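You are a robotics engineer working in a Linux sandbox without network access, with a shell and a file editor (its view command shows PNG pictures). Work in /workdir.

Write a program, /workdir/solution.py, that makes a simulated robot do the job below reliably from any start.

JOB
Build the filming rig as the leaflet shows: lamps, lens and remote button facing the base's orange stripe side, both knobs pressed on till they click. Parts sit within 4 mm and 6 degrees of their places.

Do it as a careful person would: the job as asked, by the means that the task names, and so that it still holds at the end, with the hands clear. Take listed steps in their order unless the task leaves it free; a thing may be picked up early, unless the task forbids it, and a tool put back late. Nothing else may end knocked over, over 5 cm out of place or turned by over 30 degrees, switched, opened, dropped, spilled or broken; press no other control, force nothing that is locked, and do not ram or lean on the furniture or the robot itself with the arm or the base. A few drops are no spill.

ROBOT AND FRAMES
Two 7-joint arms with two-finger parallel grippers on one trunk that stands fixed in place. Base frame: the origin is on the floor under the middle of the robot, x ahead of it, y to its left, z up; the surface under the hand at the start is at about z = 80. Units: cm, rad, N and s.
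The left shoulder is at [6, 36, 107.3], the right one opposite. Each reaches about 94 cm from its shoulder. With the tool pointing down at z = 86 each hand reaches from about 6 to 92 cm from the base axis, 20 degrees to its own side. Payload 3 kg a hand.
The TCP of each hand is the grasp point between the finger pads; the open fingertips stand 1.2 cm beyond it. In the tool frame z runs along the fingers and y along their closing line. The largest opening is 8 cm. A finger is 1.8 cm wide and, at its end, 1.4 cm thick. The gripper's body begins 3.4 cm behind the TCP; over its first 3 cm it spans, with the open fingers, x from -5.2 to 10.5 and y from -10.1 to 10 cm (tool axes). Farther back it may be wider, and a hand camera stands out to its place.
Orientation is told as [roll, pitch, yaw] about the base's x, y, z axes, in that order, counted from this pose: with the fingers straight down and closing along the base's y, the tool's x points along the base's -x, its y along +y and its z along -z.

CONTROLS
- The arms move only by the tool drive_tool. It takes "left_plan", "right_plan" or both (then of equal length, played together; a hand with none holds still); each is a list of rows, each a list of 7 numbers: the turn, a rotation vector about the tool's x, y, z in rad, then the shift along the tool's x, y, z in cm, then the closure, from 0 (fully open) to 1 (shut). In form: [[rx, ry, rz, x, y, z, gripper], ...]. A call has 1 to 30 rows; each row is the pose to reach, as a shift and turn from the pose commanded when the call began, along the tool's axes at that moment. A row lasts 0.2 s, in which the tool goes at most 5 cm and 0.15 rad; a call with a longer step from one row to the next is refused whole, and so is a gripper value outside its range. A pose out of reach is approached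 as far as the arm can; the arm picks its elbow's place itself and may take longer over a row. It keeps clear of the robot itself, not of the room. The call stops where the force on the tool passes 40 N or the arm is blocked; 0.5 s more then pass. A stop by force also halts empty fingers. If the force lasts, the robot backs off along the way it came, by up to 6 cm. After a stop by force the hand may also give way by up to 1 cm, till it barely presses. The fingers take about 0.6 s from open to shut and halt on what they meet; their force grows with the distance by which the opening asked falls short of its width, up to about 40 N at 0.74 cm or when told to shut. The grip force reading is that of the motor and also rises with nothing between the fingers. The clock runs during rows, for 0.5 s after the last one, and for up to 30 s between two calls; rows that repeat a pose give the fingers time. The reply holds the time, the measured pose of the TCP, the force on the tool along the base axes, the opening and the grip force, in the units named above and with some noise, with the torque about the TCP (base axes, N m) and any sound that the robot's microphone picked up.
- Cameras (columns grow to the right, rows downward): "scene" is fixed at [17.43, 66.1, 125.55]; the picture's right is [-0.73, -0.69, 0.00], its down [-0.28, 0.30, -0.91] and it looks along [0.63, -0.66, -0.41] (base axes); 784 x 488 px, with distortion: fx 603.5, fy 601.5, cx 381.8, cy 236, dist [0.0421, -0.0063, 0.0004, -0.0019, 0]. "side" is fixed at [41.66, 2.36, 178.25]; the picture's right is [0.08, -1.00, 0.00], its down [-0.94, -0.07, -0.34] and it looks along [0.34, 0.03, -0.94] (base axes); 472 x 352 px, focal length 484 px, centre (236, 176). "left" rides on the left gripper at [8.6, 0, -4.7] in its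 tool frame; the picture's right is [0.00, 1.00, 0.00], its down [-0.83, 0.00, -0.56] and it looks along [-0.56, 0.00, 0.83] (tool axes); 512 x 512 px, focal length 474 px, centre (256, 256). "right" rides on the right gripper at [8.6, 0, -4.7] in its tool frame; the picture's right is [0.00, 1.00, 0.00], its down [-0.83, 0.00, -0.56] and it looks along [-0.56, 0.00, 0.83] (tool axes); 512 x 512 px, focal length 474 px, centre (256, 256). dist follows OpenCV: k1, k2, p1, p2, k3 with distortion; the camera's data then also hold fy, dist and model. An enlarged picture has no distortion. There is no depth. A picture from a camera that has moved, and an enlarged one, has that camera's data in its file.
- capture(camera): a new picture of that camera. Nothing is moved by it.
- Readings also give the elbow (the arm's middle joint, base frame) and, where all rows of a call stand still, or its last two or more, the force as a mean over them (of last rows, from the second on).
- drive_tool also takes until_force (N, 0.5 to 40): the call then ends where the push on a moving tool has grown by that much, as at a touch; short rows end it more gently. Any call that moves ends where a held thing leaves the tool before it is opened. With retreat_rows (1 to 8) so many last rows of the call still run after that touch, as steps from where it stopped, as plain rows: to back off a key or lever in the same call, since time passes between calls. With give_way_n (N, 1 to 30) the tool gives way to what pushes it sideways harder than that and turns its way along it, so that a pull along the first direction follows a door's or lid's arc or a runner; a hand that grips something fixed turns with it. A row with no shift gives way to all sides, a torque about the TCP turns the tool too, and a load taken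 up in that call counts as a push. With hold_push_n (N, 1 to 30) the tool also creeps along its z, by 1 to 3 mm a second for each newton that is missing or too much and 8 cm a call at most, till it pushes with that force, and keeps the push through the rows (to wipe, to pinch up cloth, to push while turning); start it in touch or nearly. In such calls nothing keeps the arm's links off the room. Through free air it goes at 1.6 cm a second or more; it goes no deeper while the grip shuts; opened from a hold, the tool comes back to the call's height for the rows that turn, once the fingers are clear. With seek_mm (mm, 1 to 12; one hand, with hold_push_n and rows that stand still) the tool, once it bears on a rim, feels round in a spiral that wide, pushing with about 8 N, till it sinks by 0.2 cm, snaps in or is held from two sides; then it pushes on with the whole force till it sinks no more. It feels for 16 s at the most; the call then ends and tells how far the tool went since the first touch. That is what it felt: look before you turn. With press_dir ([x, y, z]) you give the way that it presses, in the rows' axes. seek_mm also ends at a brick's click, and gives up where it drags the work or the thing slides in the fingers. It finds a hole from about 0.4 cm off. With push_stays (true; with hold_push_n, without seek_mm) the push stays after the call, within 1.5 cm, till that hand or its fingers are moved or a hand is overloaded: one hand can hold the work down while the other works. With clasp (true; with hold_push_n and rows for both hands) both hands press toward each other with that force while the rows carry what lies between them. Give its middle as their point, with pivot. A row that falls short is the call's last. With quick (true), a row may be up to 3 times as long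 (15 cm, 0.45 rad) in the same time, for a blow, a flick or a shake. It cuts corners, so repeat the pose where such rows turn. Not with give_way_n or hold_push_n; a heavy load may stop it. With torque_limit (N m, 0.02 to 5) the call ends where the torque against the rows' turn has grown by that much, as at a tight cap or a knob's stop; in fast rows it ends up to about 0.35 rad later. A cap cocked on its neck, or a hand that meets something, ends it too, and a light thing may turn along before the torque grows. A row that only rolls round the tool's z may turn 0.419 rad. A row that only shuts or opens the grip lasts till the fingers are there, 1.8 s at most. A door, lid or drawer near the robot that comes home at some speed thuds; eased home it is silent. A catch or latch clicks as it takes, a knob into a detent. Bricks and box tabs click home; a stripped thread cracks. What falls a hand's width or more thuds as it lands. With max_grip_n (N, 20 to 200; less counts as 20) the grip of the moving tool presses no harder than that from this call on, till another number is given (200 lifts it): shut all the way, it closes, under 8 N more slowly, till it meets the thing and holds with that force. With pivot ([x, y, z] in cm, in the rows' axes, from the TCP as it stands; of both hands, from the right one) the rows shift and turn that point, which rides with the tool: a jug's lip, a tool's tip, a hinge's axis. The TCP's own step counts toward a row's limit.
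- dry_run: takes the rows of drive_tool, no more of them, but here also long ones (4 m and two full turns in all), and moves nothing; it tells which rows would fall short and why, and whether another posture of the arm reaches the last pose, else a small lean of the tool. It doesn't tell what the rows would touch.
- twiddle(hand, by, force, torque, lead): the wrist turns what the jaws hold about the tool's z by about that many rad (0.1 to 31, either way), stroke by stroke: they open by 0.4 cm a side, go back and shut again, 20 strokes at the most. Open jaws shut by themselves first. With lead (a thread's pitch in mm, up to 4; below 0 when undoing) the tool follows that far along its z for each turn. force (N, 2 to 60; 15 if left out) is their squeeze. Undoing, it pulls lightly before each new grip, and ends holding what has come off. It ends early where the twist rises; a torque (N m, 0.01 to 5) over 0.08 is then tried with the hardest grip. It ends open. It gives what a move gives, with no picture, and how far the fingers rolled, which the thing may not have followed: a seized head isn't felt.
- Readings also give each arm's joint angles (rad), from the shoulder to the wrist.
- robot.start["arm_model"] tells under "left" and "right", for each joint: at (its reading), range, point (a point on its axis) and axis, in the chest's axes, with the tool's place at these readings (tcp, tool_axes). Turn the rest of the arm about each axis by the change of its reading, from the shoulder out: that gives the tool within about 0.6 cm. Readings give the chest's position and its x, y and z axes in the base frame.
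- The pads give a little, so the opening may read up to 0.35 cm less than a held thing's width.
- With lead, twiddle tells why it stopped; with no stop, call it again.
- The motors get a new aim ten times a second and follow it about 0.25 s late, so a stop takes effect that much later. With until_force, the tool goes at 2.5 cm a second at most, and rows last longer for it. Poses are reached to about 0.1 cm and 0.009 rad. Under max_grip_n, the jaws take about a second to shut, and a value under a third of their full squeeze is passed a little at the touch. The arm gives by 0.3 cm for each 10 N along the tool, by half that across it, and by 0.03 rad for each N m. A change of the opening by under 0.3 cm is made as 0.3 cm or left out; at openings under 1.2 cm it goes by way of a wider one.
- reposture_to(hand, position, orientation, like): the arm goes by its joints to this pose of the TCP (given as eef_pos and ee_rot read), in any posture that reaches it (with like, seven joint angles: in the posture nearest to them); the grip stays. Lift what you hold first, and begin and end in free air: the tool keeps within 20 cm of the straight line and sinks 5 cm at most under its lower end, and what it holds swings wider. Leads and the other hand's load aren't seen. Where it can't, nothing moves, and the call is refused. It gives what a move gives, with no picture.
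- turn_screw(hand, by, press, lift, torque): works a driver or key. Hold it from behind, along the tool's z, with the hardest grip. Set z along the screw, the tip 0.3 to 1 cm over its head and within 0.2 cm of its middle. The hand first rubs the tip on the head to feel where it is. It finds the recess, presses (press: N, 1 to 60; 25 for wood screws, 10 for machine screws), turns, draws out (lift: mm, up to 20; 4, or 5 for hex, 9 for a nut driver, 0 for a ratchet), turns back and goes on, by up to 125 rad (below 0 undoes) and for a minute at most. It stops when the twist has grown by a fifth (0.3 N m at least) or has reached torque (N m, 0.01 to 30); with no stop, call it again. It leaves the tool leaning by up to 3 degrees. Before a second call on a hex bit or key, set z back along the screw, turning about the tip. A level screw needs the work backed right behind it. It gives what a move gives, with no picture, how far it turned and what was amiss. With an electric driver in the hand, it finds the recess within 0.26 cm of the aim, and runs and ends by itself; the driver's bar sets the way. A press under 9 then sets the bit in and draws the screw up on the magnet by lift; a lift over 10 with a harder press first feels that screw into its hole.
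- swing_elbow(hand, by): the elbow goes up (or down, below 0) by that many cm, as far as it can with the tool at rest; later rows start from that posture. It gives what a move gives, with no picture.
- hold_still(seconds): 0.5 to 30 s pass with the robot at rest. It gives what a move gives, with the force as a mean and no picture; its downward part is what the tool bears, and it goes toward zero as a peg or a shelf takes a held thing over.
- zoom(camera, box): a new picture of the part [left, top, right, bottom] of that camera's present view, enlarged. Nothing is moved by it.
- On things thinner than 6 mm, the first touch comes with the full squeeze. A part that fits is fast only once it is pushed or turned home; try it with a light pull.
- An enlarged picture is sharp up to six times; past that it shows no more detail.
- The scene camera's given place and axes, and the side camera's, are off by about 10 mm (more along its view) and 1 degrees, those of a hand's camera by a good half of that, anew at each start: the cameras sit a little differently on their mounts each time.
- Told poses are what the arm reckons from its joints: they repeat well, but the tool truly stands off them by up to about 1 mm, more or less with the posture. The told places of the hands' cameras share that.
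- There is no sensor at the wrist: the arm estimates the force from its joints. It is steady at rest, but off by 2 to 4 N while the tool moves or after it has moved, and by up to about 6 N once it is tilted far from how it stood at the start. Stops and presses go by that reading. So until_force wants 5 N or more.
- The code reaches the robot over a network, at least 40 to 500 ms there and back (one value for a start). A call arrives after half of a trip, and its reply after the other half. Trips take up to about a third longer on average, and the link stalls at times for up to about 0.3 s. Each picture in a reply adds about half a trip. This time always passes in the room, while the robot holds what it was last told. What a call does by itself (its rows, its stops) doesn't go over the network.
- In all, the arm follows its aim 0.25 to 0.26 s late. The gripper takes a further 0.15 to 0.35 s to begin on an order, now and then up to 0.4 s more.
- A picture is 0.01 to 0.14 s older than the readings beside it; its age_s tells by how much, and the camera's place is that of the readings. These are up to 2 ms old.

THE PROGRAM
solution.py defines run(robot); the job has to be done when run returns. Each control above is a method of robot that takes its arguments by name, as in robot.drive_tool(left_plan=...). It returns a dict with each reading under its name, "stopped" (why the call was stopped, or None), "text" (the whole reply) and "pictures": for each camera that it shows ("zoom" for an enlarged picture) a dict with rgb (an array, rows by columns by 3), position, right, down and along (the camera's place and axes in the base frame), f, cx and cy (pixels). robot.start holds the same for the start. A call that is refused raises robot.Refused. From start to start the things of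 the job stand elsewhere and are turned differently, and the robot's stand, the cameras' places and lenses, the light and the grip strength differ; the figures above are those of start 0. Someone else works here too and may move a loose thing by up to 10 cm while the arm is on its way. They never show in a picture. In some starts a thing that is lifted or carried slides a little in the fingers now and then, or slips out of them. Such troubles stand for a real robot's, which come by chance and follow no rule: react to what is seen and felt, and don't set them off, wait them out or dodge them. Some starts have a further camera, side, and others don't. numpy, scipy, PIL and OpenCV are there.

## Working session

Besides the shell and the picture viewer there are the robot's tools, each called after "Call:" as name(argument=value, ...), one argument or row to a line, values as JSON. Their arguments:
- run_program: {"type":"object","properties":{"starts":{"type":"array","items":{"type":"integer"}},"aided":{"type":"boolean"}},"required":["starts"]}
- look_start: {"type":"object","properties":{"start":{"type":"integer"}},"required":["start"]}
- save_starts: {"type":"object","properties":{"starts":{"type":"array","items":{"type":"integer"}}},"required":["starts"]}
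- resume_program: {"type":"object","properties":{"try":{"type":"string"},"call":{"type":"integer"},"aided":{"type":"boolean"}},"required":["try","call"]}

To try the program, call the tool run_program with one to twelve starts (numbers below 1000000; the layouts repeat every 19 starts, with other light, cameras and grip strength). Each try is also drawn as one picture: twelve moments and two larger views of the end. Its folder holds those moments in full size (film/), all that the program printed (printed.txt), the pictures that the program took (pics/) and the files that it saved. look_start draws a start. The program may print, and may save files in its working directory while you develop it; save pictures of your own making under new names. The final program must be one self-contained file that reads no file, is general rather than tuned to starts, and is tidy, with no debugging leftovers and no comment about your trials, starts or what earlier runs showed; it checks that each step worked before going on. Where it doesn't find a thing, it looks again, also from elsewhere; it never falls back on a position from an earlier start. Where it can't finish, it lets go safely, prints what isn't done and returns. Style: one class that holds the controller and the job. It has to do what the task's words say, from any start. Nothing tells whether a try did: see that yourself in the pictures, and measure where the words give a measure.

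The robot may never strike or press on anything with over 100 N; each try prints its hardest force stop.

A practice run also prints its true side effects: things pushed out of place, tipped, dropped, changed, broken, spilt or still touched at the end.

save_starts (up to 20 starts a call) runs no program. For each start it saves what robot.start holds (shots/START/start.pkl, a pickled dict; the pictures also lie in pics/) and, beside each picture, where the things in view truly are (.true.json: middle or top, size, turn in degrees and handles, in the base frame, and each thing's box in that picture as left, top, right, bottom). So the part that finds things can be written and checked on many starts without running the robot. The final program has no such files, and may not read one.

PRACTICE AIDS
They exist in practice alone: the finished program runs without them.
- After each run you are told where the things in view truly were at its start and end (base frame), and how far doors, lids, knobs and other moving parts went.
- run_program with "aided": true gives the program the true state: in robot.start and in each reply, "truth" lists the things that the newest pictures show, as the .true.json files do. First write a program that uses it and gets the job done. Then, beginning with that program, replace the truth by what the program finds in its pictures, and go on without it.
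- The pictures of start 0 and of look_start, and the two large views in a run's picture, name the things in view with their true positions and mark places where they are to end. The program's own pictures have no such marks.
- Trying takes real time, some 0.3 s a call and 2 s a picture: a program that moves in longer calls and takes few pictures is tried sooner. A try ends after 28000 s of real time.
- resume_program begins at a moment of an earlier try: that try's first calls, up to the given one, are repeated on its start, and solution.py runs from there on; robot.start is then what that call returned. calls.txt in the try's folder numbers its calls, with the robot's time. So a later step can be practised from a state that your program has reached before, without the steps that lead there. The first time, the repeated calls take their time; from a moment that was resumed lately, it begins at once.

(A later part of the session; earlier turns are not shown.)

```bash
cd /workdir && cat build.sh && ./build.sh final && wc -l solution.py && awk 'length>120' src/*.py | head && python3 -c "import ast;ast.parse(open('solution.py').read())" && grep -n "open(\|pickle\|harness\|truth" solution.py | head
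```

```text
#!/bin/bash
# ./build.sh final | ./build.sh [number or list of steps whose part the harness lets fall] ["('run', call)" to resume from]
cd /workdir
cat src/[a-e]_*.py > solution.py
[ "$1" = final ] || sed "s/DROPSPEC/${1:-0}/; s/RESUMESPEC/${2:-None}/" dev/harness.py >> solution.py
python3 -c "import ast;ast.parse(open('solution.py').read())" && wc -l solution.py
1694 solution.py
1694 solution.py
```

```bash
cd /workdir && cat src/e_job.py
```

```text
# ---------------------------------------------------------------- the robot and the job

class RigBuilder:
    """Drives the arms, keeps the map of where things are, and works through the steps.

    Whatever goes amiss raises RuntimeError; build then looks at how things stand and plans on from there.
    """

    def __init__(self, robot):
        self.robot, self.reading = robot, robot.start
        self.hands = [self.new_hand('left', 1), self.new_hand('right', -1)]
        self.working = self.hands[1]
        self.things, self.rig, self.racks, self.room = [], {}, [], []
        self.backdrops, self.mirages = [], []
        self.floor, self.mat, self.clicks = 80.5, None, 0

    # ------------------------------------------------------------ arms

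    def new_hand(self, name, side):
        hand = Record(name=name, side=side, opening=8, load=None, grip=None, span=0, failures=[])
        hand.aim = self.tool(hand)
        hand.mount = hand.eye = inverse(hand.aim) @ self.camera_pose(self.robot.start['pictures'][name])
        chest = frame(np.transpose(self.reading['chest axes']), self.reading['chest position'])
        hand.shoulder = apply(chest, np.array(self.reading['arm_model'][name]['point'][0]))
        hand.home = shift([40, side * 45, 114]) @ DOWN
        return hand

    @staticmethod
    def camera_pose(data):
        axes = Rotation.from_matrix(np.c_[data['right'], data['down'], data['along']])
        return frame(axes.as_matrix(), data['position'])

    def tool(self, hand):
        rotation = Rotation.from_euler('xyz', self.reading[f'{hand.name}_ee_rot']).as_matrix()
        return frame(rotation, self.reading[f'{hand.name}_eef_pos']) @ DOWN

    def width(self, hand):
        return self.reading[f'{hand.name}_grip_width']

    def rows(self, hand, poses):
        steps = difference(inverse(hand.aim) @ poses, np.eye(4))
        for before, turned in zip(steps[:, 3:], steps[1:, 3:]):
            if norm(turned - before) > np.pi:
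                turned -= 2 * np.pi * unit(turned)
        closure = np.full(len(steps), 1 - np.clip(hand.opening / 8, 0, 1))
        return {f'{hand.name}_plan': np.c_[steps[:, 3:], steps[:, :3], closure].tolist()}

    def drive(self, hand, poses, **options):
        """Sends the tool through the poses, one a row. False if it was stopped on the way."""
        arrived = True
        while len(poses) and arrived:
            count = np.argmax(np.r_[norm(difference(poses[:30], hand.aim)[:, 3:]), 9] > 2.2)
            self.reading = self.robot.drive_tool(**self.rows(hand, poses[:count]), **options)
            self.clicks += bool(re.search('heard:.*(snap|click)', self.reading['text']))
            arrived = not self.reading['stopped'] and 'out of reach' not in self.reading['text']
            hand.aim, poses = poses[count - 1] if arrived else self.tool(hand), poses[count:]
            if hand.load:
                self.mind_load(hand)
        return arrived

    def mind_load(self, hand):
        part = hand.load
        part.pose = self.tool(hand) @ hand.grip
        if self.width(hand) < 0.6 * hand.span - 0.05 or 'left the tool' in (self.reading['stopped'] or ''):
            hand.load, part.lost = None, True
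            raise RuntimeError(f'the {part.kind} slipped out of the fingers')

    def glide(self, hand, *stops, pace=4.6, settle=0):
        if not self.drive(hand, path(hand, [hand.aim, *stops, *stops[-1:] * settle], pace)):
            raise RuntimeError(f'the {hand.name} hand was stopped on its way')

    def feel(self, hand, goal, force, pace=0.3, settle=0):
        """Moves straight to goal until the tool meets that force. False if it did."""
        return self.drive(hand, path(hand, [hand.aim, goal, *[goal] * settle], pace), until_force=force)

    def jaws(self, hand, opening):
        hand.opening = min(opening, 8)
        self.drive(hand, hand.aim[None])

    def known(self, *but):
        return [thing for thing in self.things if not thing.lost and all(thing is not other for other in but)]

    def gaps(self, hand, tools):
        obstacles, width = self.known(hand.load) + self.room, self.width(hand)
        if not hand.load:
            return clearance(tools, hand_form(*sorted([width, hand.opening])), obstacles)
        return np.minimum(clearance(tools, hand_form(width, width), obstacles),
                          clearance(tools @ hand.grip, hand.load.form, obstacles))

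    def switch_to(self, hand):
        """Takes the other hand out of this one's way, and this arm out of an awkward posture."""
        if self.working is not hand:
            self.park(self.working)
            self.working = hand
        wound = abs(self.reading[f'{hand.name}_joint angles'][2]) > 1.5 and not hand.load
        if wound or norm(self.reading[f'{hand.name}_elbow'][:2]) < 12:
            self.park(hand)

    def park(self, hand):
        """Takes the hand home, and the arm back to its first posture if its upper arm has wound itself round."""
        joints = f'{hand.name}_joint angles'
        if not self.drive(hand, path(hand, [hand.aim, *self.route(hand, hand.home)])):
            self.drive(hand, path(hand, [hand.aim, raised(hand.aim, max(112 - hand.aim[2, 3], 0))]))
        if abs(self.reading[joints][2]) > 0.4 or not close(hand.aim, hand.home, 1):
            self.reading = self.robot.reposture_to(hand=hand.name, position=hand.home[:3, 3].tolist(),
                                                   orientation=[0, 0, 0], like=self.robot.start[joints])
            hand.aim = self.tool(hand)

    def way_out(self, hand, tool):
        """The stops, if any, that lead from this pose to one from which the way up is clear."""
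        besides = within_reach(hand, shift(5 * np.array([0 * X, -X, X, Y, -Y])) @ tool, 0)
        gaps = [self.gaps(hand, path(hand, [tool, beside, raised(beside, 15)], 1)).min() for beside in besides]
        return besides[[np.argmax(gaps)] * int(gaps[0] < min(max(gaps), 0) - 0.3)]

    def route(self, hand, goal):
        """The stops of the lowest way to goal that is clear, or else of the clearest."""
        ends, routes = np.array([hand.aim, within_reach(hand, goal)]), []
        at_ends = np.minimum(self.gaps(hand, ends) - 0.15, 2)
        leaving, coming = (self.way_out(hand, end) for end in ends)
        free = np.array([[ends[0], *leaving][-1], [*coming, ends[1]][0]])
        for lift in (None, 0, 2, 4, 7, 10, 14, 18):
            over = [] if lift is None else within_reach(hand, raised(free, free[:, 2, 3].max() + lift - free[:, 2, 3]))
            stops = [*leaving, *over, *coming, ends[1]]
            poses = path(hand, [ends[0], *stops], 1, 0.06)
            wanted = (at_ends + 0.15 * norm(poses[:, None, :3, 3] - ends[:, :3, 3])).min(1)
            routes.append(((self.gaps(hand, poses) - np.minimum(wanted, 2)).min(), stops))
            if routes[-1][0] > 0:
                break
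        return max(routes, key=lambda route: route[0])[1]

    def travel(self, hand, goal):
        self.switch_to(hand)
        self.glide(hand, *self.route(hand, goal), settle=2)

    def can_follow(self, hand, stops):
        self.switch_to(hand)
        poses = path(hand, [hand.aim, *stops], 60, 0.8)
        return 'every row is in reach' in self.robot.dry_run(**self.rows(hand, poses))['text']

    # ------------------------------------------------------------ looking

    def look(self, hand):
        data = self.robot.zoom(camera=hand.name, box=[0, 0, 512, 512])['pictures']['zoom']
        picture = picture_from(data)
        picture.hand, picture.opening = hand, self.width(hand)
        picture.tool = self.camera_pose(data) @ inverse(hand.mount)
        hand.aim = nudge(picture.tool, np.clip(difference(hand.aim, picture.tool) / 2, -SLACK, SLACK))
        return self.located(picture)

    @staticmethod
    def located(picture):
        """Gives the picture its camera's place, and marks what the fingers hide."""
        fingers = boxes(*finger_boxes(picture.opening, picture.opening + 0.1))
        picture.camera, picture.fingers = picture.tool @ picture.hand.eye, [Record(form=fingers, pose=picture.tool)]
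        picture.free = picture.framed & ~silhouette(picture, picture.tool, fingers.solids)
        return picture

    def view(self, hand, point, yaw, pitch, distance, opening=8):
        """A picture of point from this far, with the tool turned by yaw and pitch (degrees)."""
        tool = turn(np.radians(yaw) * Z) @ turn(np.radians(pitch) * Y) @ DOWN
        camera = tool @ hand.eye
        return self.look_from(hand, shift(point - distance * camera[:3, 2] - camera[:3, 3]) @ tool, opening)

    def look_from(self, hand, tool, opening):
        """A picture from this pose of the tool, or from as near to it as the arm gets."""
        self.switch_to(hand)
        hand.opening = opening
        stops = self.route(hand, tool)
        self.drive(hand, path(hand, [hand.aim, *stops, *stops[-1:] * 2]))
        return self.look(hand)

    def look_across(self, hand):
        """A picture of the part that this hand holds, taken from the side by the other hand."""
        other = self.working = self.hands[hand is self.hands[0]]
        try:
            picture = self.view(other, apply(hand.load.pose, hand.load.form.middle), -40 * other.side, -32, 40)
        finally:
            self.working = hand
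            self.park(other)
        picture.fingers.append(Record(form=hand_form(hand.span, hand.span), pose=self.tool(hand)))
        return picture

    def add(self, kind, pose, cov, lost=False):
        self.things.append(Record(kind=kind, form=SHAPES[kind], pose=pose, cov=cov, lost=lost, strayed=False,
                                  step=None))
        return self.things[-1]

    def survey(self):
        """Finds the base, calibrates both hand cameras on it, and finds all else."""
        pictures, base = [], None
        for hand in self.hands:
            side = hand.side
            pictures += [self.view(hand, np.array([54, side * y - 3, self.floor]), 0, 8, 48) for y in (33, 6)]
            if not base:
                place = self.find_base(hand, pictures)
                base = self.rig['base'] = self.add('base', place.pose, place.cov)
            for point, yaw, pitch, distance, opening in (((0, 0, 0), 40, -5, 36, 4.5), ((0, 0, 0), -55, 5, 36, 4.5),
                                                         ((-1, 25, 3), -65, 0, 40, 8), ((-1, 27, 3), 35, 0, 40, 8)):
                point = apply(base.pose, np.multiply(point, [1, side, 1]))
                pictures.append(self.view(hand, point, side * yaw, pitch, distance, opening))
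        self.calibrate(base, pictures)
        pictures = [self.located(picture) for picture in pictures]
        self.find_mat(base, pictures)
        wide = [picture for picture in pictures if picture.opening > 6]
        for kind in ('narrow rack', 'wide rack'):
            places = search(wide, SHAPES[kind], self.floor, self.things, UPRIGHT, self.in_front)
            self.racks += [self.add(kind, place.pose, place.cov) for place in places[:1] if place.quality > 0.4]
        for step in STEPS:
            self.add(step.kind, base.pose, base.cov, lost=True)
        for kind, part in PARTS.items():
            if part.racked:
                self.pick_out(kind, wide, 0.38, self.in_rack, [(0.4, UPRIGHT)])
            self.pick_out(kind, wide, 0.38, self.in_front, [(0, FLAT if kind in ('battery', 'knob') else UPRIGHT)])
        self.backdrops = [backdrop(picture, self.known(base, *self.racks)) for picture in pictures]

    def find_base(self, hand, pictures):
        for y in (-10, 15, -30, 35, None):
            places = search(pictures, SHAPES['base'], self.floor, [], UPRIGHT)
            if places and places[0].quality > 0.42:
                return places[0]
            if y is not None:
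                pictures = [self.view(hand, np.array([72, y, self.floor]), 0, 0, 50)]
        raise RuntimeError('the base is not to be seen')

    def calibrate(self, base, pictures):
        """Fits the cameras' mounts and the base's pose to how the base and the fingers appear in the pictures."""
        flat = shift([*base.pose[:2, 3], self.floor]) @ turn(Z * np.arctan2(base.pose[1, 0], base.pose[0, 0]))
        spread = np.array([1, 1, 1, 0.01, 0.01, 0.01] * 2 + [9, 9, 0.5, 0.002, 0.002, 1])
        change = np.zeros(18)

        def strain(change):
            eyes = {hand.name: nudge(hand.mount, part) for hand, part in zip(self.hands, np.split(change, 3))}
            misses = [whiten @ difference(picture.tool @ eyes[picture.hand.name] @ relative,
                                          nudge(flat, change[12:]) if is_base else picture.tool)
                      for picture, is_base, relative, whiten in sightings]
            return np.concatenate([change / spread, *misses])

        for base_doubt, finger_doubt in ((0.9, None), (0.25, 0.35), (0.15, 0.1)):
            sightings = []
            for picture in pictures:
                picture.camera, picture.free, picture.fingers = picture.tool @ picture.hand.eye, picture.framed, []
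                beliefs = [(base.form, base.pose, doubt(base_doubt, 0.015), doubt(0.05, 0.0015))]
                if finger_doubt and picture.opening < 6:
                    beliefs.append((fingertips(picture.opening), picture.tool, doubt(finger_doubt, 0.01),
                                    doubt(0.01, 0.01)))
                for form, pose, cov, noise in beliefs:
                    found = observe(picture, form, Record(pose=pose, cov=cov))
                    if found and found.quality > 0.5 and found.share > 0.4:
                        sightings.append((picture, form is base.form, inverse(picture.camera) @ found.pose,
                                          inverse(np.linalg.cholesky(found.cov + noise))))
            change = least_squares(strain, change, x_scale=spread, loss='soft_l1', f_scale=2).x
            for hand, part in zip(self.hands, np.split(change, 3)):
                hand.eye = nudge(hand.mount, part)
            base.pose, base.cov = nudge(flat, change[12:]), doubt(0.04, 0.002)
        if any(sum(entry[0].hand is hand for entry in sightings) < 3 for hand in self.hands):
            raise RuntimeError('the hand cameras could not be calibrated')
        self.floor = base.pose[2, 3]

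    def find_mat(self, base, pictures):
        mat = self.mat = Record(form=SHAPES['mat'], pose=base.pose, cov=doubt((1.5, 1.5, 0.01), (0.001, 0.001, 0.02)))
        for picture in pictures:
            found = fit(picture, mat.form, mat.pose, mat, [base], (1.5, 0.8, 0.4, 0.2))
            if found:
                mat.pose, mat.cov = found.pose, found.cov + doubt((0.3, 0.3, 0.001), 0.0005)
        self.room = [mat, *surroundings(mat.pose)]

    def in_front(self, points):
        return (apply(inverse(self.mat.pose), points)[..., 0] < 21) & (points[..., 0] > 25)

    def in_rack(self, points):
        lowered = points * [1, 1, 0] + (self.floor + 1) * Z
        return np.any([inside(rack, lowered) for rack in self.racks] + [points[..., 0] < 0], 0)
< truncated lines 273-542 >
...      """The moves for these parts, cheapest first; odd grasps are tried where the usual ones serve badly."""
        moves = []
        for ways in (grasps, odd_grasps):
            if all(move.cost > 10 for move in moves):
                moves += [move for part in parts for move in self.options(part, step, ways(part.kind))]
        return sorted(moves, key=lambda move: move.cost)

    def plan(self, step):
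        """The cheapest move toward this step that the arm can follow."""
        load = self.working.load
        parts = [load] if load else [thing for thing in self.known() if thing.kind == step.kind and not thing.step]
        for move in self.moves_for(parts, step)[:30]:
            hand, take, put = move.hand, move.part.pose @ move.alike @ move.grasp, move.place @ move.grasp
            over = [within_reach(hand, raised(tool, max(108 - tool[2, 3], 0))) for tool in (take, put)]
            if self.can_follow(hand, [over[0], take, over[0], over[1], put]):
                return move
        if load:
            self.set_down(self.working)
        elif not self.drag(parts[0]):
            self.disprove(parts[0])
        raise RuntimeError(f'no grasp brings the {step.kind} to its place')

    def drags(self, part):
        """Ways to draw a part along under the shut fingertips, as hand, tool and shift; the most freeing come first."""
        skin, middle, obstacles = part.form.skin, apply(part.pose, part.form.middle), self.known(part) + self.room
        tops = apply(part.pose, RANDOM.choice(skin[skin[:, 3:6] @ part.pose[2, :3] > 0.5, :3], 6000))
        leans, yaws = RANDOM.normal(0, 0.45, tops.shape) * (X + Y), np.outer(RANDOM.uniform(0, 6.28, len(tops)), Z)
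        way = Record(width=0, poses=shift(tops + 0.7 * Z) @ turn(leans) @ turn(yaws) @ DOWN @ shift(-1.15 * Z))
        apart = np.tile(clearance(way.poses, hand_form(0, 0), [part]) > 0, (2, 1))
        first = efforts(self.hands, UPRIGHT, way, apart, obstacles, 2.5, 2) + 0.5 * norm(tops - middle)
        chosen = first.min(0)[0].argsort()[:200]
        way.poses, first, lengths, found = way.poses[chosen], first[..., chosen], np.arange(2, 13, 2), []
        for heading in turn(np.outer(np.arange(12) * np.pi / 6, Z)):
            pulls = shift(np.outer(lengths, heading[:3, 0]))
            costs = np.maximum(first, efforts(self.hands, pulls, way, np.isfinite(first[:, 0]), obstacles, 2.5, 2))
            costs[:, clearance(pulls @ raised(part.pose, 0.1), part.form, obstacles) < -0.3] = np.inf
            room = (clearance(shift(middle) @ pulls, boxes((0.1, 0.1, (4, 25))), obstacles, 11.0)
                    + 3 * clearance(pulls @ part.pose, part.form, self.known(part)) + 2 * np.minimum(lengths, 8))
            for hand, cost in zip(self.hands, np.maximum.accumulate(costs, 1)):
                gain = room + np.minimum(spare_reach(hand, shift(middle) @ pulls @ DOWN), 6)
                found += zip(cost.min(1) - 0.5 * gain, [hand] * len(pulls), way.poses[cost.argmin(1)], pulls)
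        return [rest for cost, *rest in sorted(found, key=lambda drag: drag[0])[:20] if cost < np.inf]

    # ------------------------------------------------------------ handling

    def clasp(self, hand, part, width):
        """Shuts the fingers. False if they don't meet the part's width."""
        squeeze = PARTS[part.kind].squeeze
        self.jaws(hand, width - squeeze if squeeze else 0)
        return max(width - 0.3 - (squeeze or 0), 0.1) < self.width(hand) < width + 0.25

    def take(self, move):
        """Looks closely at the part, grasps it and lifts it clear. False if it isn't where the move has it."""
        hand, part = move.hand, move.part
        part.pose = planned = part.pose @ move.alike
        hand.opening = min(move.width + 1.3, 8)
        self.travel(hand, part.pose @ move.grasp @ shift(-7 * Z))
        lever = -planned[:3, :3] @ part.form.middle
        seen = self.track(self.look(hand), part, part.cov + doubt(0.15, 0.04, lever),
                          part.cov + doubt((1, 1, 0.2), (0.05, 0.05, 0.3), lever))
        if seen is False:
            self.disprove(part)
            return False
        self.settle(part)
        part.pose = nearest_alike(part.kind, part.pose, planned)
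        goal, rise = part.pose @ move.grasp, self.rise(part)
        if not close(goal, planned @ move.grasp, 1):
            return False
        self.glide(hand, within_reach(hand, goal @ shift(-2.5 * Z), 0.3), pace=2.5)
        if not self.feel(hand, goal, 10, 0.5) and norm(difference(hand.aim, goal)[:3]) > 0.4:
            raise RuntimeError(f'the fingers do not get round the {part.kind}')
        if not self.clasp(hand, part, move.width):
            self.let_go(hand, move.width)
            raise RuntimeError(f'the fingers missed the {part.kind}')
        hand.load, hand.grip, hand.span = part, inverse(move.grasp), move.width
        upward = part.pose[:3, 2] if part.pose[2, 2] > 0.99 else Z
        self.glide(hand, shift(rise * upward) @ hand.aim, pace=1.3)
        return True

    def drag(self, part):
        """Draws a part that no grasp reaches into the open, where it has to be found anew. False if there is no way."""
        for hand, tool, pull in self.drags(part):
            if self.can_follow(hand, [within_reach(hand, raised(tool, 20)), tool, pull @ tool]):
                hand.opening = 0
                self.travel(hand, raised(tool, 3))
                part.pose, part.lost = pull @ part.pose, True
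                self.feel(hand, raised(tool, -1.5), 6)
                self.drive(hand, path(hand, [*[hand.aim] * 5, pull @ hand.aim], 0.5), hold_push_n=8,
                           press_dir=(-hand.aim[2, :3]).tolist())
                hand.aim = self.tool(hand)
                self.glide(hand, raised(hand.aim, 2.5), pace=1.3)
                return True
        return False

    def let_go(self, hand, width):
        hand.load, hand.opening = None, min(width + 1.2, 8)
        self.drive(hand, path(hand, [hand.aim, self.tool(hand)]))
        self.glide(hand, *within_reach(hand, hand.aim @ shift([-3 * Z, -7 * Z]), 0.3), pace=2.3, settle=2)

    def stand(self, hand, place):
        """Puts the part that the hand holds down on the mat or the table."""
        part, tool = hand.load, place @ inverse(hand.grip)
        self.travel(hand, raised(tool, 3))
        if self.track_load(self.look(hand), hand):
            exact = place @ inverse(hand.grip)
            tool = exact if close(exact, tool, 5) and self.gaps(hand, raised(exact, [0.5])) > 0 else tool
            self.feel(hand, raised(tool, 2), 10, 1)
        if not self.feel(hand, raised(tool, -0.6), 6) and 'blocked' in str(self.reading['stopped']):
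            raise RuntimeError(f'the arm does not bring the {part.kind} down')
        self.let_go(hand, hand.span)
        middle = apply(part.pose, part.form.middle)
        part.pose, part.cov = levelled(part, np.r_[middle[:2], self.support(middle)]), doubt(0.15, 0.03)
        part.lost = self.track(self.look(hand), part, part.cov, doubt(0.6, 0.2)) is False
        self.settle(part)

    def set_down(self, hand):
        self.stand(hand, levelled(hand.load, self.free_spots(hand.load)[0]))

    def insert(self, hand, joint, place):
        """Slides the part that the hand holds into its seat, feeling for the mouth where it meets the rim.

        Where it meets nothing at all it has passed by, and is tried nearer to the middle of what is to bear it.
        False if the part or its seat turns out to be placed so differently that the move needs planning anew.
        """
        part, parent = hand.load, self.rig[joint.parent]
        seat = inverse(parent.pose) @ place

        def tool_over(gap):
            return parent.pose @ shift(joint.aside * X + (joint.depth + gap) * Z) @ seat @ inverse(hand.grip)

        def offset():
            return (inverse(parent.pose @ seat) @ part.pose)[:3, 3]

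        planned = tool_over(1)
        self.travel(hand, tool_over(4.5))
        for reach in (None, 3, 4, 6):
            picture = self.look(hand)
            seen = self.track_load(picture, hand), self.track_rig(picture, parent)
            if seen[0] is False or (seen[1] is False and not reach):
                self.set_down(hand)
                raise RuntimeError(f'the {part.kind} or the {joint.parent} is not where it was')
            if not close(tool_over(1), planned, 0.8):
                return False
            if reach:
                axis, mouth = parent.pose[:3, 2], apply(parent.pose @ seat, (joint.depth + 0.5) * Z)
                start = frame(hand.aim[:3, :3], mouth - picture.tool[:3, :3] @ hand.grip[:3, 3])
                rows = shift(-np.outer(np.arange(0, joint.depth + 1.8, 0.26), axis)) @ start
                passed_by = self.drive(hand, rows, until_force=8)
                if offset()[2] > 0.5:
                    self.drive(hand, np.array([hand.aim] * 2), hold_push_n=10, seek_mm=reach,
                               press_dir=(-axis @ hand.aim[:3, :3]).tolist())
                    pressed = shift(-0.5 * axis) @ self.tool(hand)
                    self.track_load(self.look(hand), hand)
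                    hand.aim = pressed
                if offset()[2] < np.clip(joint.depth - 0.8, 0.5, 2) and norm(offset()[:2]) < 0.8 and not passed_by:
                    return True
                self.glide(hand, shift((joint.depth + 1.5 - offset()[2]) * axis) @ hand.aim, pace=1)
                seat = shift(-0.5 * passed_by * unit(seat[:3, 3] * (X + Y))) @ seat
                planned = tool_over(1)
            if not self.feel(hand, tool_over(1), 10, 0.5, settle=2):
                break
        raise RuntimeError(f'the {part.kind} does not go into its seat')

    def press_knob(self, hand, lamp, clicks):
        """Presses the knob that the hand holds till it clicks; failing that, presses on its top with the fingertips."""
        knob, axis = hand.load, lamp.pose[:3, 2]
        if self.clicks == clicks:
            self.feel(hand, shift(-1.8 * axis) @ hand.aim, 28, 0.2)
        if self.clicks == clicks:
            self.let_go(hand, hand.span)
            self.jaws(hand, 0)
            top = frame(hand.aim[:3, :3], apply(knob.pose, 1.5 * Z) - 1.15 * hand.aim[:3, 2])
            self.glide(hand, shift(1.2 * axis) @ top, pace=2)
            self.feel(hand, shift(-2.5 * axis) @ top, 35, 0.2)
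        if self.clicks == clicks:
            raise RuntimeError('the knob does not click')

    def straighten(self, hand, lamp):
        """Sets a lamp upright by its knob, which the hand holds.

        It sags back under its battery unless its socket's rear wall bears on the post, so it is set down forward.
        """
        upright = self.rig['base'].pose @ self.rig[lamp.step.parent].step.seat @ lamp.step.seat
        ahead, up, tilt = np.transpose([(0.2, 0.4, 0.035), (0.2, -0.3, 0.035), (0.08, -0.3, 0.008)])[..., None]
        stops = upright @ shift(up * Z - ahead * X) @ turn(-tilt * Y) @ inverse(lamp.pose) @ self.tool(hand)
        hand.load = None
        self.drive(hand, path(hand, [hand.aim, self.tool(hand), *np.repeat(stops, 2, 0)], 0.4), until_force=25)
        self.carry_along(lamp, upright @ inverse(lamp.pose))

    def fit_part(self, move, step):
        """Seats the part that the hand holds, lets go of it, and looks whether it stays."""
        hand, part, joint, clicks = move.hand, move.part, move.joint, self.clicks
        parent = self.rig[joint.parent]
        if not self.insert(hand, joint, move.place):
            return
        if joint.clicks:
            self.press_knob(hand, parent, clicks)
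        part.pose, part.cov = parent.pose @ joint.seat, doubt(0.1, 0.03)
        if joint is step:
            part.step, self.rig[step.name] = step, part
        if joint.clicks and hand.load:
            self.straighten(hand, parent)
        self.let_go(hand, move.width)
        picture = self.look(hand)
        self.track_rig(picture, self.rig['base'])
        seen = self.track(picture, part, part.cov, doubt((0.3, 0.3, 1), 0.08))
        if not joint.clicks and (seen is False or not self.is_seated(part, joint)):
            raise RuntimeError(f'the {part.kind} does not seem to be in its seat')
        if all(other.parent != joint.name for other in STEPS):
            part.pose = parent.pose @ joint.seat
        for either in self.hands:
            either.failures.clear()
        if part.step and (part.strayed or PARTS[part.kind] is FILTER):
            self.inspect()

    def advance(self, step):
        """Makes one move toward this step, unless a part has to be found first."""
        for part in self.things:
            if part.lost:
                return self.find_again(part)
        move = self.plan(step)
        goal = move.part.pose @ move.alike @ move.grasp
        try:
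            if move.hand.load or self.take(move):
                goal = move.place @ move.grasp
                if move.joint:
                    self.fit_part(move, step)
                else:
                    self.stand(move.hand, move.place)
        except RuntimeError:
            move.hand.failures += [goal] * (not move.part.lost)
            raise

    def recover(self):
        """Backs the hand away from whatever went amiss; with free fingers, looks whether the rig has suffered."""
        hand = self.working
        away = raised(hand.aim, 2) if hand.load else hand.aim @ shift(-4 * Z)
        self.feel(hand, within_reach(hand, away), 20, 0.5)
        if not hand.load:
            self.inspect()

    def open_steps(self):
        return [step for step in STEPS if step.name not in self.rig]

    def build(self):
        self.survey()
        setbacks, shaken = 0, False
        for _ in range(140):
            try:
                if shaken:
                    self.recover()
                shaken = False
                if self.open_steps():
                    self.advance(self.open_steps()[0])
                if not self.open_steps():
                    self.inspect()
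                    if not self.open_steps():
                        return
            except (RuntimeError, self.robot.Refused) as trouble:
                setbacks, shaken = setbacks + 1, True
                print(f'Setback: {trouble}.')
                if setbacks > 24:
                    break
        raise RuntimeError('too many setbacks')

    def withdraw(self):
        """Puts down what is still held, and takes the hand clear."""
        hand = self.working
        if hand.load:
            self.set_down(hand)
        self.park(hand)


def run(robot):
    builder = RigBuilder(robot)
    for task in (builder.build, builder.withdraw):
        try:
            task()
        except (RuntimeError, LookupError, np.linalg.LinAlgError, robot.Refused) as trouble:
            print(f'Stopped: {trouble}.')
    undone = ', '.join(step.name for step in builder.open_steps())
    print(f'Not done: {undone}.' if undone else 'The rig is built.')
```

Call:
run_program(
  starts=[174,176,177,178,179,181],
)

```text
start 174: the program ran to its end; ended at 741 s after 321 calls; force stops 0; side effects: none; picture: runs/027_start174/film.png
truly, at the start (base frame, cm): rig base middle [67.3, 5.0, 82.5], turned -90.0 degrees; long post middle [57.3, 25.5, 86.4], turned -90.0 degrees; long post middle [69.3, 25.5, 86.4], turned -90.0 degrees; short post middle [63.3, 25.5, 84.4], turned -90.0 degrees; lamp head middle [58.0, 34.0, 84.0], turned -90.0 degrees; battery pack middle [56.8, -25.0, 83.1], turned -90.0 degrees; orange filter middle [72.0, -16.5, 84.8], turned -90.0 degrees; lamp head middle [68.0, 34.0, 84.0], turned -90.0 degrees; battery pack middle [56.8, -31.0, 83.1], turned -90.0 degrees; blue filter middle [65.5, -16.5, 84.8], turned -90.0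 degrees; camera cradle middle [76.8, 36.0, 82.2], turned -90.0 degrees; pocket camera middle [64.9, -28.0, 82.8], turned -90.0 degrees; stick microphone middle [75.3, 25.5, 84.5], turned -90.0 degrees; microphone windshield middle [73.8, -28.0, 82.6], turned -90.0 degrees; shutter remote middle [58.8, -16.5, 83.5], turned -90.0 degrees; lamp knob middle [57.3, 41.0, 81.2], turned -90.0 degrees
truly, at the end (base frame, cm): rig base middle [67.3, 5.0, 82.5], turned -90.0 degrees; long post middle [69.1, 16.0, 87.6], turned -90.0 degrees; long post middle [69.1, -6.0, 87.6], turned -90.0 degrees; short post middle [69.1, 5.0, 85.6], turned 180.0 degrees; lamp head middle [69.8, -6.1, 94.4], turned -90.0 degrees; battery pack middle [71.3, 16.0, 93.9], turned -90.0 degrees; orange filter middle [67.6, 15.9, 95.2], turned -90.0 degrees; lamp head middle [69.8, 16.0, 94.4], turned -90.0 degrees; battery pack middle [71.3, -6.1, 93.9], turned -90.0 degrees; blue filter middle [67.6, -6.1, 95.2], turned -90.0 degrees; camera cradle middle [69.1, 5.0, 89.0], turned -90.0 degrees; pocket camera middle [68.7, 5.0, 91.9], turned -90.0 degrees; stick microphone middle [64.7, 10.6, 85.7], turned -91.0 degrees; microphone windshield middle [64.7, 10.7, 88.7], turned -48.0 degrees; shutter remote middle [64.7, -0.6, 84.7], turned -90.0 degrees; lamp knob middle [69.2, -6.1, 97.9], turned -96.0 degrees
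The rig is built.

start 176: the program ran to its end; ended at 709 s after 322 calls; force stops 0; side effects: none; picture: runs/027_start176/film.png
truly, at the start (base frame, cm): rig base middle [72.3, -5.0, 82.5], turned -90.0 degrees; long post middle [62.3, 15.5, 86.4], turned -90.0 degrees; long post middle [74.3, 15.5, 86.4], turned -90.0 degrees; short post middle [68.3, 15.5, 84.4], turned -90.0 degrees; lamp head middle [63.0, 24.0, 84.0], turned -90.0 degrees; battery pack middle [49.6, -32.6, 82.6], turned 6.0 degrees; orange filter middle [77.0, -26.5, 84.8], turned -90.0 degrees; lamp head middle [73.0, 24.0, 84.0], turned -90.0 degrees; battery pack middle [61.8, -41.0, 83.1], turned -90.0 degrees; blue filter middle [70.5, -26.5, 84.8], turned -90.0 degrees; camera cradle middle [81.8, 26.0, 82.2], turned -90.0 degrees; pocket camera middle [69.9, -38.0, 82.8], turned -90.0 degrees; stick microphone middle [80.3, 15.5, 84.5], turned -90.0 degrees; microphone windshield middle [78.8, -38.0, 82.6], turned -90.0 degrees; shutter remote middle [63.8, -26.5, 83.5], turned -90.0 degrees; lamp knob middle [62.3, 31.0, 81.2], turned -90.0 degrees
truly, at the end (base frame, cm): rig base middle [72.3, -5.0, 82.5], turned -90.0 degrees; long post middle [74.1, -16.0, 87.6], turned -180.0 degrees; long post middle [74.1, 6.0, 87.6], turned -90.0 degrees; short post middle [74.1, -5.0, 85.6], turned 180.0 degrees; lamp head middle [74.8, -16.0, 94.4], turned -90.0 degrees; battery pack middle [76.3, 6.0, 93.9], turned -90.0 degrees; orange filter middle [72.6, 6.0, 95.2], turned -90.0 degrees; lamp head middle [74.8, 6.0, 94.4], turned -90.0 degrees; battery pack middle [76.3, -16.0, 93.9], turned -90.0 degrees; blue filter middle [72.6, -16.0,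 95.2], turned -90.0 degrees; camera cradle middle [74.1, -5.0, 89.0], turned 90.0 degrees; pocket camera middle [73.7, -5.0, 91.9], turned -90.0 degrees; stick microphone middle [69.7, 0.6, 85.7], turned -94.0 degrees; microphone windshield middle [69.7, 0.6, 88.7], turned -63.0 degrees; shutter remote middle [69.7, -10.6, 84.7], turned -90.0 degrees; lamp knob middle [74.2, -16.0, 97.9], turned -140.0 degrees
The rig is built.

start 177: the program ran to its end; ended at 721 s after 313 calls; force stops 0; side effects: none; picture: runs/027_start177/film.png
truly, at the start (base frame, cm): rig base middle [67.3, -15.0, 82.5], turned -90.0 degrees; long post middle [57.3, 5.5, 86.4], turned -90.0 degrees; long post middle [69.3, 5.5, 86.4], turned -90.0 degrees; short post middle [63.3, 5.5, 84.4], turned -90.0 degrees; lamp head middle [58.0, 14.0, 84.0], turned -90.0 degrees; battery pack middle [45.3, -41.1, 82.6], turned 26.0 degrees; orange filter middle [72.0, -36.5, 84.8], turned -90.0 degrees; lamp head middle [68.0, 14.0, 84.0], turned -90.0 degrees; battery pack middle [56.8, -51.0, 83.1], turned -90.0 degrees; blue filter middle [65.5, -36.5, 84.8], turned -90.0 degrees; camera cradle middle [76.8, 16.0, 82.2], turned -90.0 degrees; pocket camera middle [64.9, -48.0, 82.8], turned -90.0 degrees; stick microphone middle [75.3, 5.5, 84.5], turned -90.0 degrees; microphone windshield middle [73.8, -48.0, 82.6], turned -90.0 degrees; shutter remote middle [58.8, -36.5, 83.5], turned -90.0 degrees; lamp knob middle [57.3, 21.0, 81.2], turned -90.0 degrees
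truly, at the end (base frame, cm): rig base middle [67.3, -15.0, 82.5], turned -90.0 degrees; long post middle [69.2, -26.0, 87.6], turned -180.0 degrees; long post middle [69.1, -4.0, 87.6], turned -90.0 degrees; short post middle [69.1, -15.0, 85.6], turned -180.0 degrees; lamp head middle [69.9, -26.0, 94.4], turned -90.0 degrees; battery pack middle [71.3, -4.0, 93.9], turned 90.0 degrees; orange filter middle [67.6, -4.0, 95.2], turned -90.0 degrees; lamp head middle [69.8, -4.0, 94.4], turned -90.0 degrees; battery pack middle [71.5, -25.9, 93.9], turned -90.0 degrees; blue filter middle [67.8, -25.9, 95.2], turned -90.0 degrees; camera cradle middle [69.1, -15.0, 89.0], turned 90.0 degrees; pocket camera middle [68.7, -15.0, 91.9], turned -90.0 degrees; stick microphone middle [64.7, -9.4, 85.7], turned -85.0 degrees; microphone windshield middle [64.6, -9.4, 88.7], turned -44.0 degrees; shutter remote middle [64.7, -20.6, 84.7], turned -90.0 degrees; lamp knob middle [69.4, -26.0, 97.9], turned -126.0 degrees
The rig is built.

start 178: the program ran to its end; ended at 2262 s after 717 calls; force stops 0; side effects: none; picture: runs/027_start178/film.png
truly, at the start (base frame, cm): rig base middle [67.3, -10.0, 82.5], turned -90.0 degrees; long post middle [57.3, 10.5, 86.4], turned -90.0 degrees; long post middle [69.3, 10.5, 86.4], turned -90.0 degrees; short post middle [63.3, 10.5, 84.4], turned -90.0 degrees; lamp head middle [44.8, 3.7, 83.5], turned 134.0 degrees; battery pack middle [36.6, -32.7, 82.6], turned -55.0 degrees; orange filter middle [72.0, -31.5, 84.8], turned -90.0 degrees; lamp head middle [68.0, 19.0, 84.0], turned -90.0 degrees; battery pack middle [56.8, -46.0, 83.1], turned -90.0 degrees; blue filter middle [65.5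, -31.5, 84.8], turned -90.0 degrees; camera cradle middle [76.8, 21.0, 82.2], turned -90.0 degrees; pocket camera middle [64.9, -43.0, 82.8], turned -90.0 degrees; stick microphone middle [75.3, 10.5, 84.5], turned -90.0 degrees; microphone windshield middle [73.8, -43.0, 82.6], turned -90.0 degrees; shutter remote middle [58.8, -31.5, 83.5], turned -90.0 degrees; lamp knob middle [57.3, 26.0, 81.2], turned -90.0 degrees
truly, at the end (base frame, cm): rig base middle [67.3, -10.0, 82.5], turned -90.0 degrees; long post middle [69.1, -21.0, 87.6], turned 180.0 degrees; long post middle [69.1, 1.0, 87.6], turned -90.0 degrees; short post middle [69.1, -10.0, 85.6], turned 180.0 degrees; lamp head middle [69.8, -21.0, 94.4], turned -90.0 degrees; battery pack middle [71.3, 1.0, 93.9], turned 90.0 degrees; orange filter middle [67.7, 1.0, 95.2], turned -90.0 degrees; lamp head middle [69.8, 1.0, 94.4], turned -90.0 degrees; battery pack middle [71.3, -21.0, 93.9], turned -90.0 degrees; blue filter middle [67.6, -20.9, 95.2], turned -90.0 degrees; camera cradle middle [69.1, -10.0, 89.0], turned 90.0 degrees; pocket camera middle [68.7, -10.0, 91.9], turned -91.0 degrees; stick microphone middle [64.7, -4.4, 85.7], turned -84.0 degrees; microphone windshield middle [64.7, -4.5, 88.7], turned -61.0 degrees; shutter remote middle [64.7, -15.6, 84.7], turned -90.0 degrees; lamp knob middle [69.2, -21.0, 97.9], turned -153.0 degrees
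Setback: the fingers do not get round the battery.
Setback: the fingers do not get round the battery.
Setback: the fingers do not get round the battery.
Setback: the fingers do not get round the battery.
Setback: the fingers do not get round the battery.
Setback: the fingers do not get round the battery.
Setback: the fingers do not get round the battery.
Setback: the fingers do not get round the battery.
Setback: the fingers do not get round the battery.
Setback: the fingers do not get round the battery.
Setback: the fingers do not get round the battery.
Setback: the fingers do not get round the battery.
Setback: the fingers do not get round the battery.
Setback: the fingers do not get round the battery.
Setback: the fingers do not get round the battery.
Setback: the fingers do not get round the battery.
Setback: the fingers do not get round the battery.
Setback: the fingers do not get round the battery.
Setback: the fingers do not get round the battery.
Setback: the fingers do not get round the battery.
Setback: the fingers do not get round the battery.
Setback: the battery slipped out of the fingers.
The rig is built.

start 179: the program ran to its end; ended at 661 s after 306 calls; force stops 0; side effects: none; picture: runs/027_start179/film.png
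truly, at the start (base frame, cm): rig base middle [67.3, 5.0, 82.5], turned -90.0 degrees; long post middle [57.3, 25.5, 86.4], turned -90.0 degrees; long post middle [69.3, 25.5, 86.4], turned -90.0 degrees; short post middle [63.3, 25.5, 84.4], turned -90.0 degrees; lamp head middle [58.0, 34.0, 84.0], turned -90.0 degrees; battery pack middle [47.6, -16.2, 82.6], turned -90.0 degrees; orange filter middle [72.0, -16.5, 84.8], turned -90.0 degrees; lamp head middle [68.0, 34.0, 84.0], turned -90.0 degrees; battery pack middle [56.8, -31.0, 83.1], turned -90.0 degrees; blue filter middle [65.5, -16.5, 84.8], turned -90.0 degrees; camera cradle middle [76.8, 36.0, 82.2], turned -90.0 degrees; pocket camera middle [64.9, -28.0, 82.8], turned -90.0 degrees; stick microphone middle [75.3, 25.5, 84.5], turned -90.0 degrees; microphone windshield middle [73.8, -28.0, 82.6], turned -90.0 degrees; shutter remote middle [58.8, -16.5, 83.5], turned -90.0 degrees; lamp knob middle [57.3, 41.0, 81.2], turned -90.0 degrees
truly, at the end (base frame, cm): rig base middle [67.3, 5.0, 82.5], turned -90.0 degrees; long post middle [69.1, -6.0, 87.6], turned -90.0 degrees; long post middle [69.1, 16.0, 87.6], turned -90.0 degrees; short post middle [69.1, 5.0, 85.6], turned 180.0 degrees; lamp head middle [69.8, 16.0, 94.4], turned -90.0 degrees; battery pack middle [71.3, 15.9, 93.9], turned -90.0 degrees; orange filter middle [67.6, 15.9, 95.2], turned -90.0 degrees; lamp head middle [69.8, -6.1, 94.4], turned -90.0 degrees; battery pack middle [71.3, -6.1, 93.9], turned -90.0 degrees; blue filter middle [67.6, -6.0, 95.2], turned -89.0 degrees; camera cradle middle [69.1, 5.0, 89.0], turned -91.0 degrees; pocket camera middle [68.7, 5.0, 91.9], turned -91.0 degrees; stick microphone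 middle [64.7, 10.6, 85.7], turned -101.0 degrees; microphone windshield middle [64.7, 10.7, 88.7], turned 19.0 degrees; shutter remote middle [64.7, -0.6, 84.7], turned -90.0 degrees; lamp knob middle [69.2, -6.1, 97.9], turned -94.0 degrees
The rig is built.

start 181: the program ran to its end; ended at 784 s after 347 calls; force stops 0; side effects: none; picture: runs/027_start181/film.png
truly, at the start (base frame, cm): rig base middle [72.3, -5.0, 82.5], turned -90.0 degrees; long post middle [62.3, 15.5, 86.4], turned -90.0 degrees; long post middle [74.3, 15.5, 86.4], turned -90.0 degrees; short post middle [68.3, 15.5, 84.4], turned -90.0 degrees; lamp head middle [63.0, 24.0, 84.0], turned -90.0 degrees; battery pack middle [61.8, -35.0, 83.1], turned -90.0 degrees; orange filter middle [77.0, -26.5, 84.8], turned -90.0 degrees; lamp head middle [73.0, 24.0, 84.0], turned -90.0 degrees; battery pack middle [61.8, -41.0, 83.1], turned -90.0 degrees; blue filter middle [70.5, -26.5, 84.8], turned -90.0 degrees; camera cradle middle [81.8, 26.0, 82.2], turned -90.0 degrees; pocket camera middle [69.9, -38.0, 82.8], turned -90.0 degrees; stick microphone middle [80.3, 15.5, 84.5], turned -90.0 degrees; microphone windshield middle [78.8, -38.0, 82.6], turned -90.0 degrees; shutter remote middle [63.8, -26.5, 83.5], turned -90.0 degrees; lamp knob middle [62.3, 31.0, 81.2], turned -90.0 degrees
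truly, at the end (base frame, cm): rig base middle [72.3, -5.0, 82.5], turned -90.0 degrees; long post middle [74.1, -16.0, 87.6], turned 180.0 degrees; long post middle [74.2, 6.0, 87.6], turned -90.0 degrees; short post middle [74.1, -5.0, 85.6], turned 180.0 degrees; lamp head middle [74.9, -16.0, 94.4], turned -90.0 degrees; battery pack middle [76.3, 6.0, 93.9], turned -89.0 degrees; orange filter middle [72.6, 6.0, 95.2], turned -89.0 degrees; lamp head middle [74.8, 6.0, 94.4], turned -89.0 degrees; battery pack middle [76.4, -16.0, 93.9], turned -90.0 degrees; blue filter middle [72.8, -16.0, 95.2], turned -90.0 degrees; camera cradle middle [74.1, -5.0, 89.0], turned 89.0 degrees; pocket camera middle [73.8, -5.0, 91.9], turned -91.0 degrees; stick microphone middle [69.7, 0.6, 85.7], turned -142.0 degrees; microphone windshield middle [69.7, 0.6, 88.7], turned -52.0 degrees; shutter remote middle [69.7, -10.6, 84.7], turned -90.0 degrees; lamp knob middle [74.4, -16.0, 97.9], turned 179.0 degrees
The rig is built.
```

View /workdir/runs/027_start178/film.png

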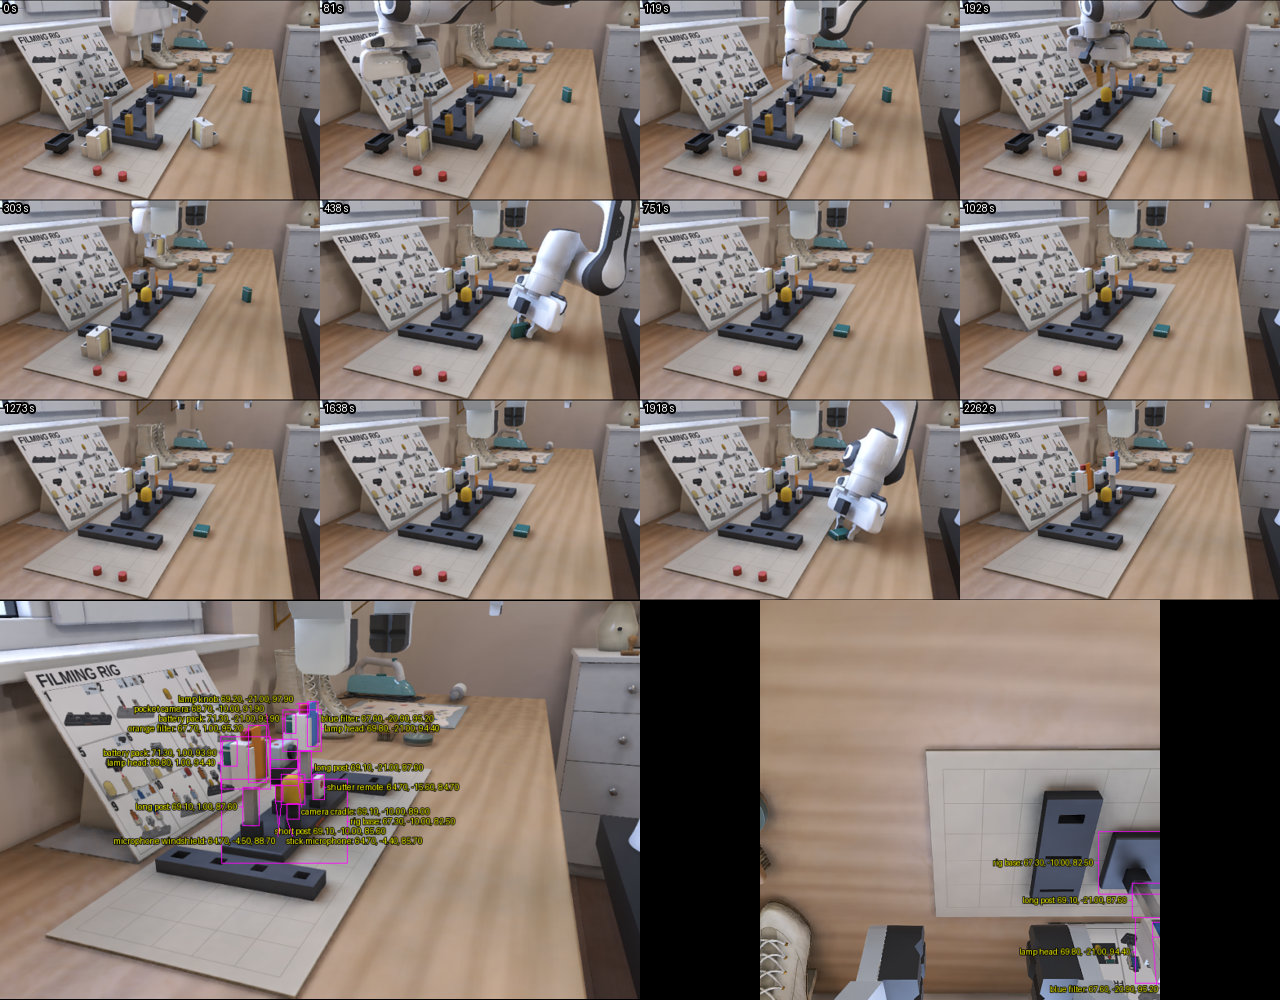

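```bash
cd /workdir && cp -r src src_027 && ls runs/027_start178 && ls runs/027_start178/pics | wc -l && sed -n 1,5p runs/027_start178/calls.txt | cut -c1-300 && grep -n -i "stop\|block" runs/027_start178/calls.txt | cut -c1-260 | head -80
```

```text
calls.txt
film
film.png
pics
printed.txt
solution.py
386
1 1.9 s drive_tool
2 3.8 s drive_tool
3 3.9 s zoom
4 6.8 s drive_tool
5 6.8 s zoom
```

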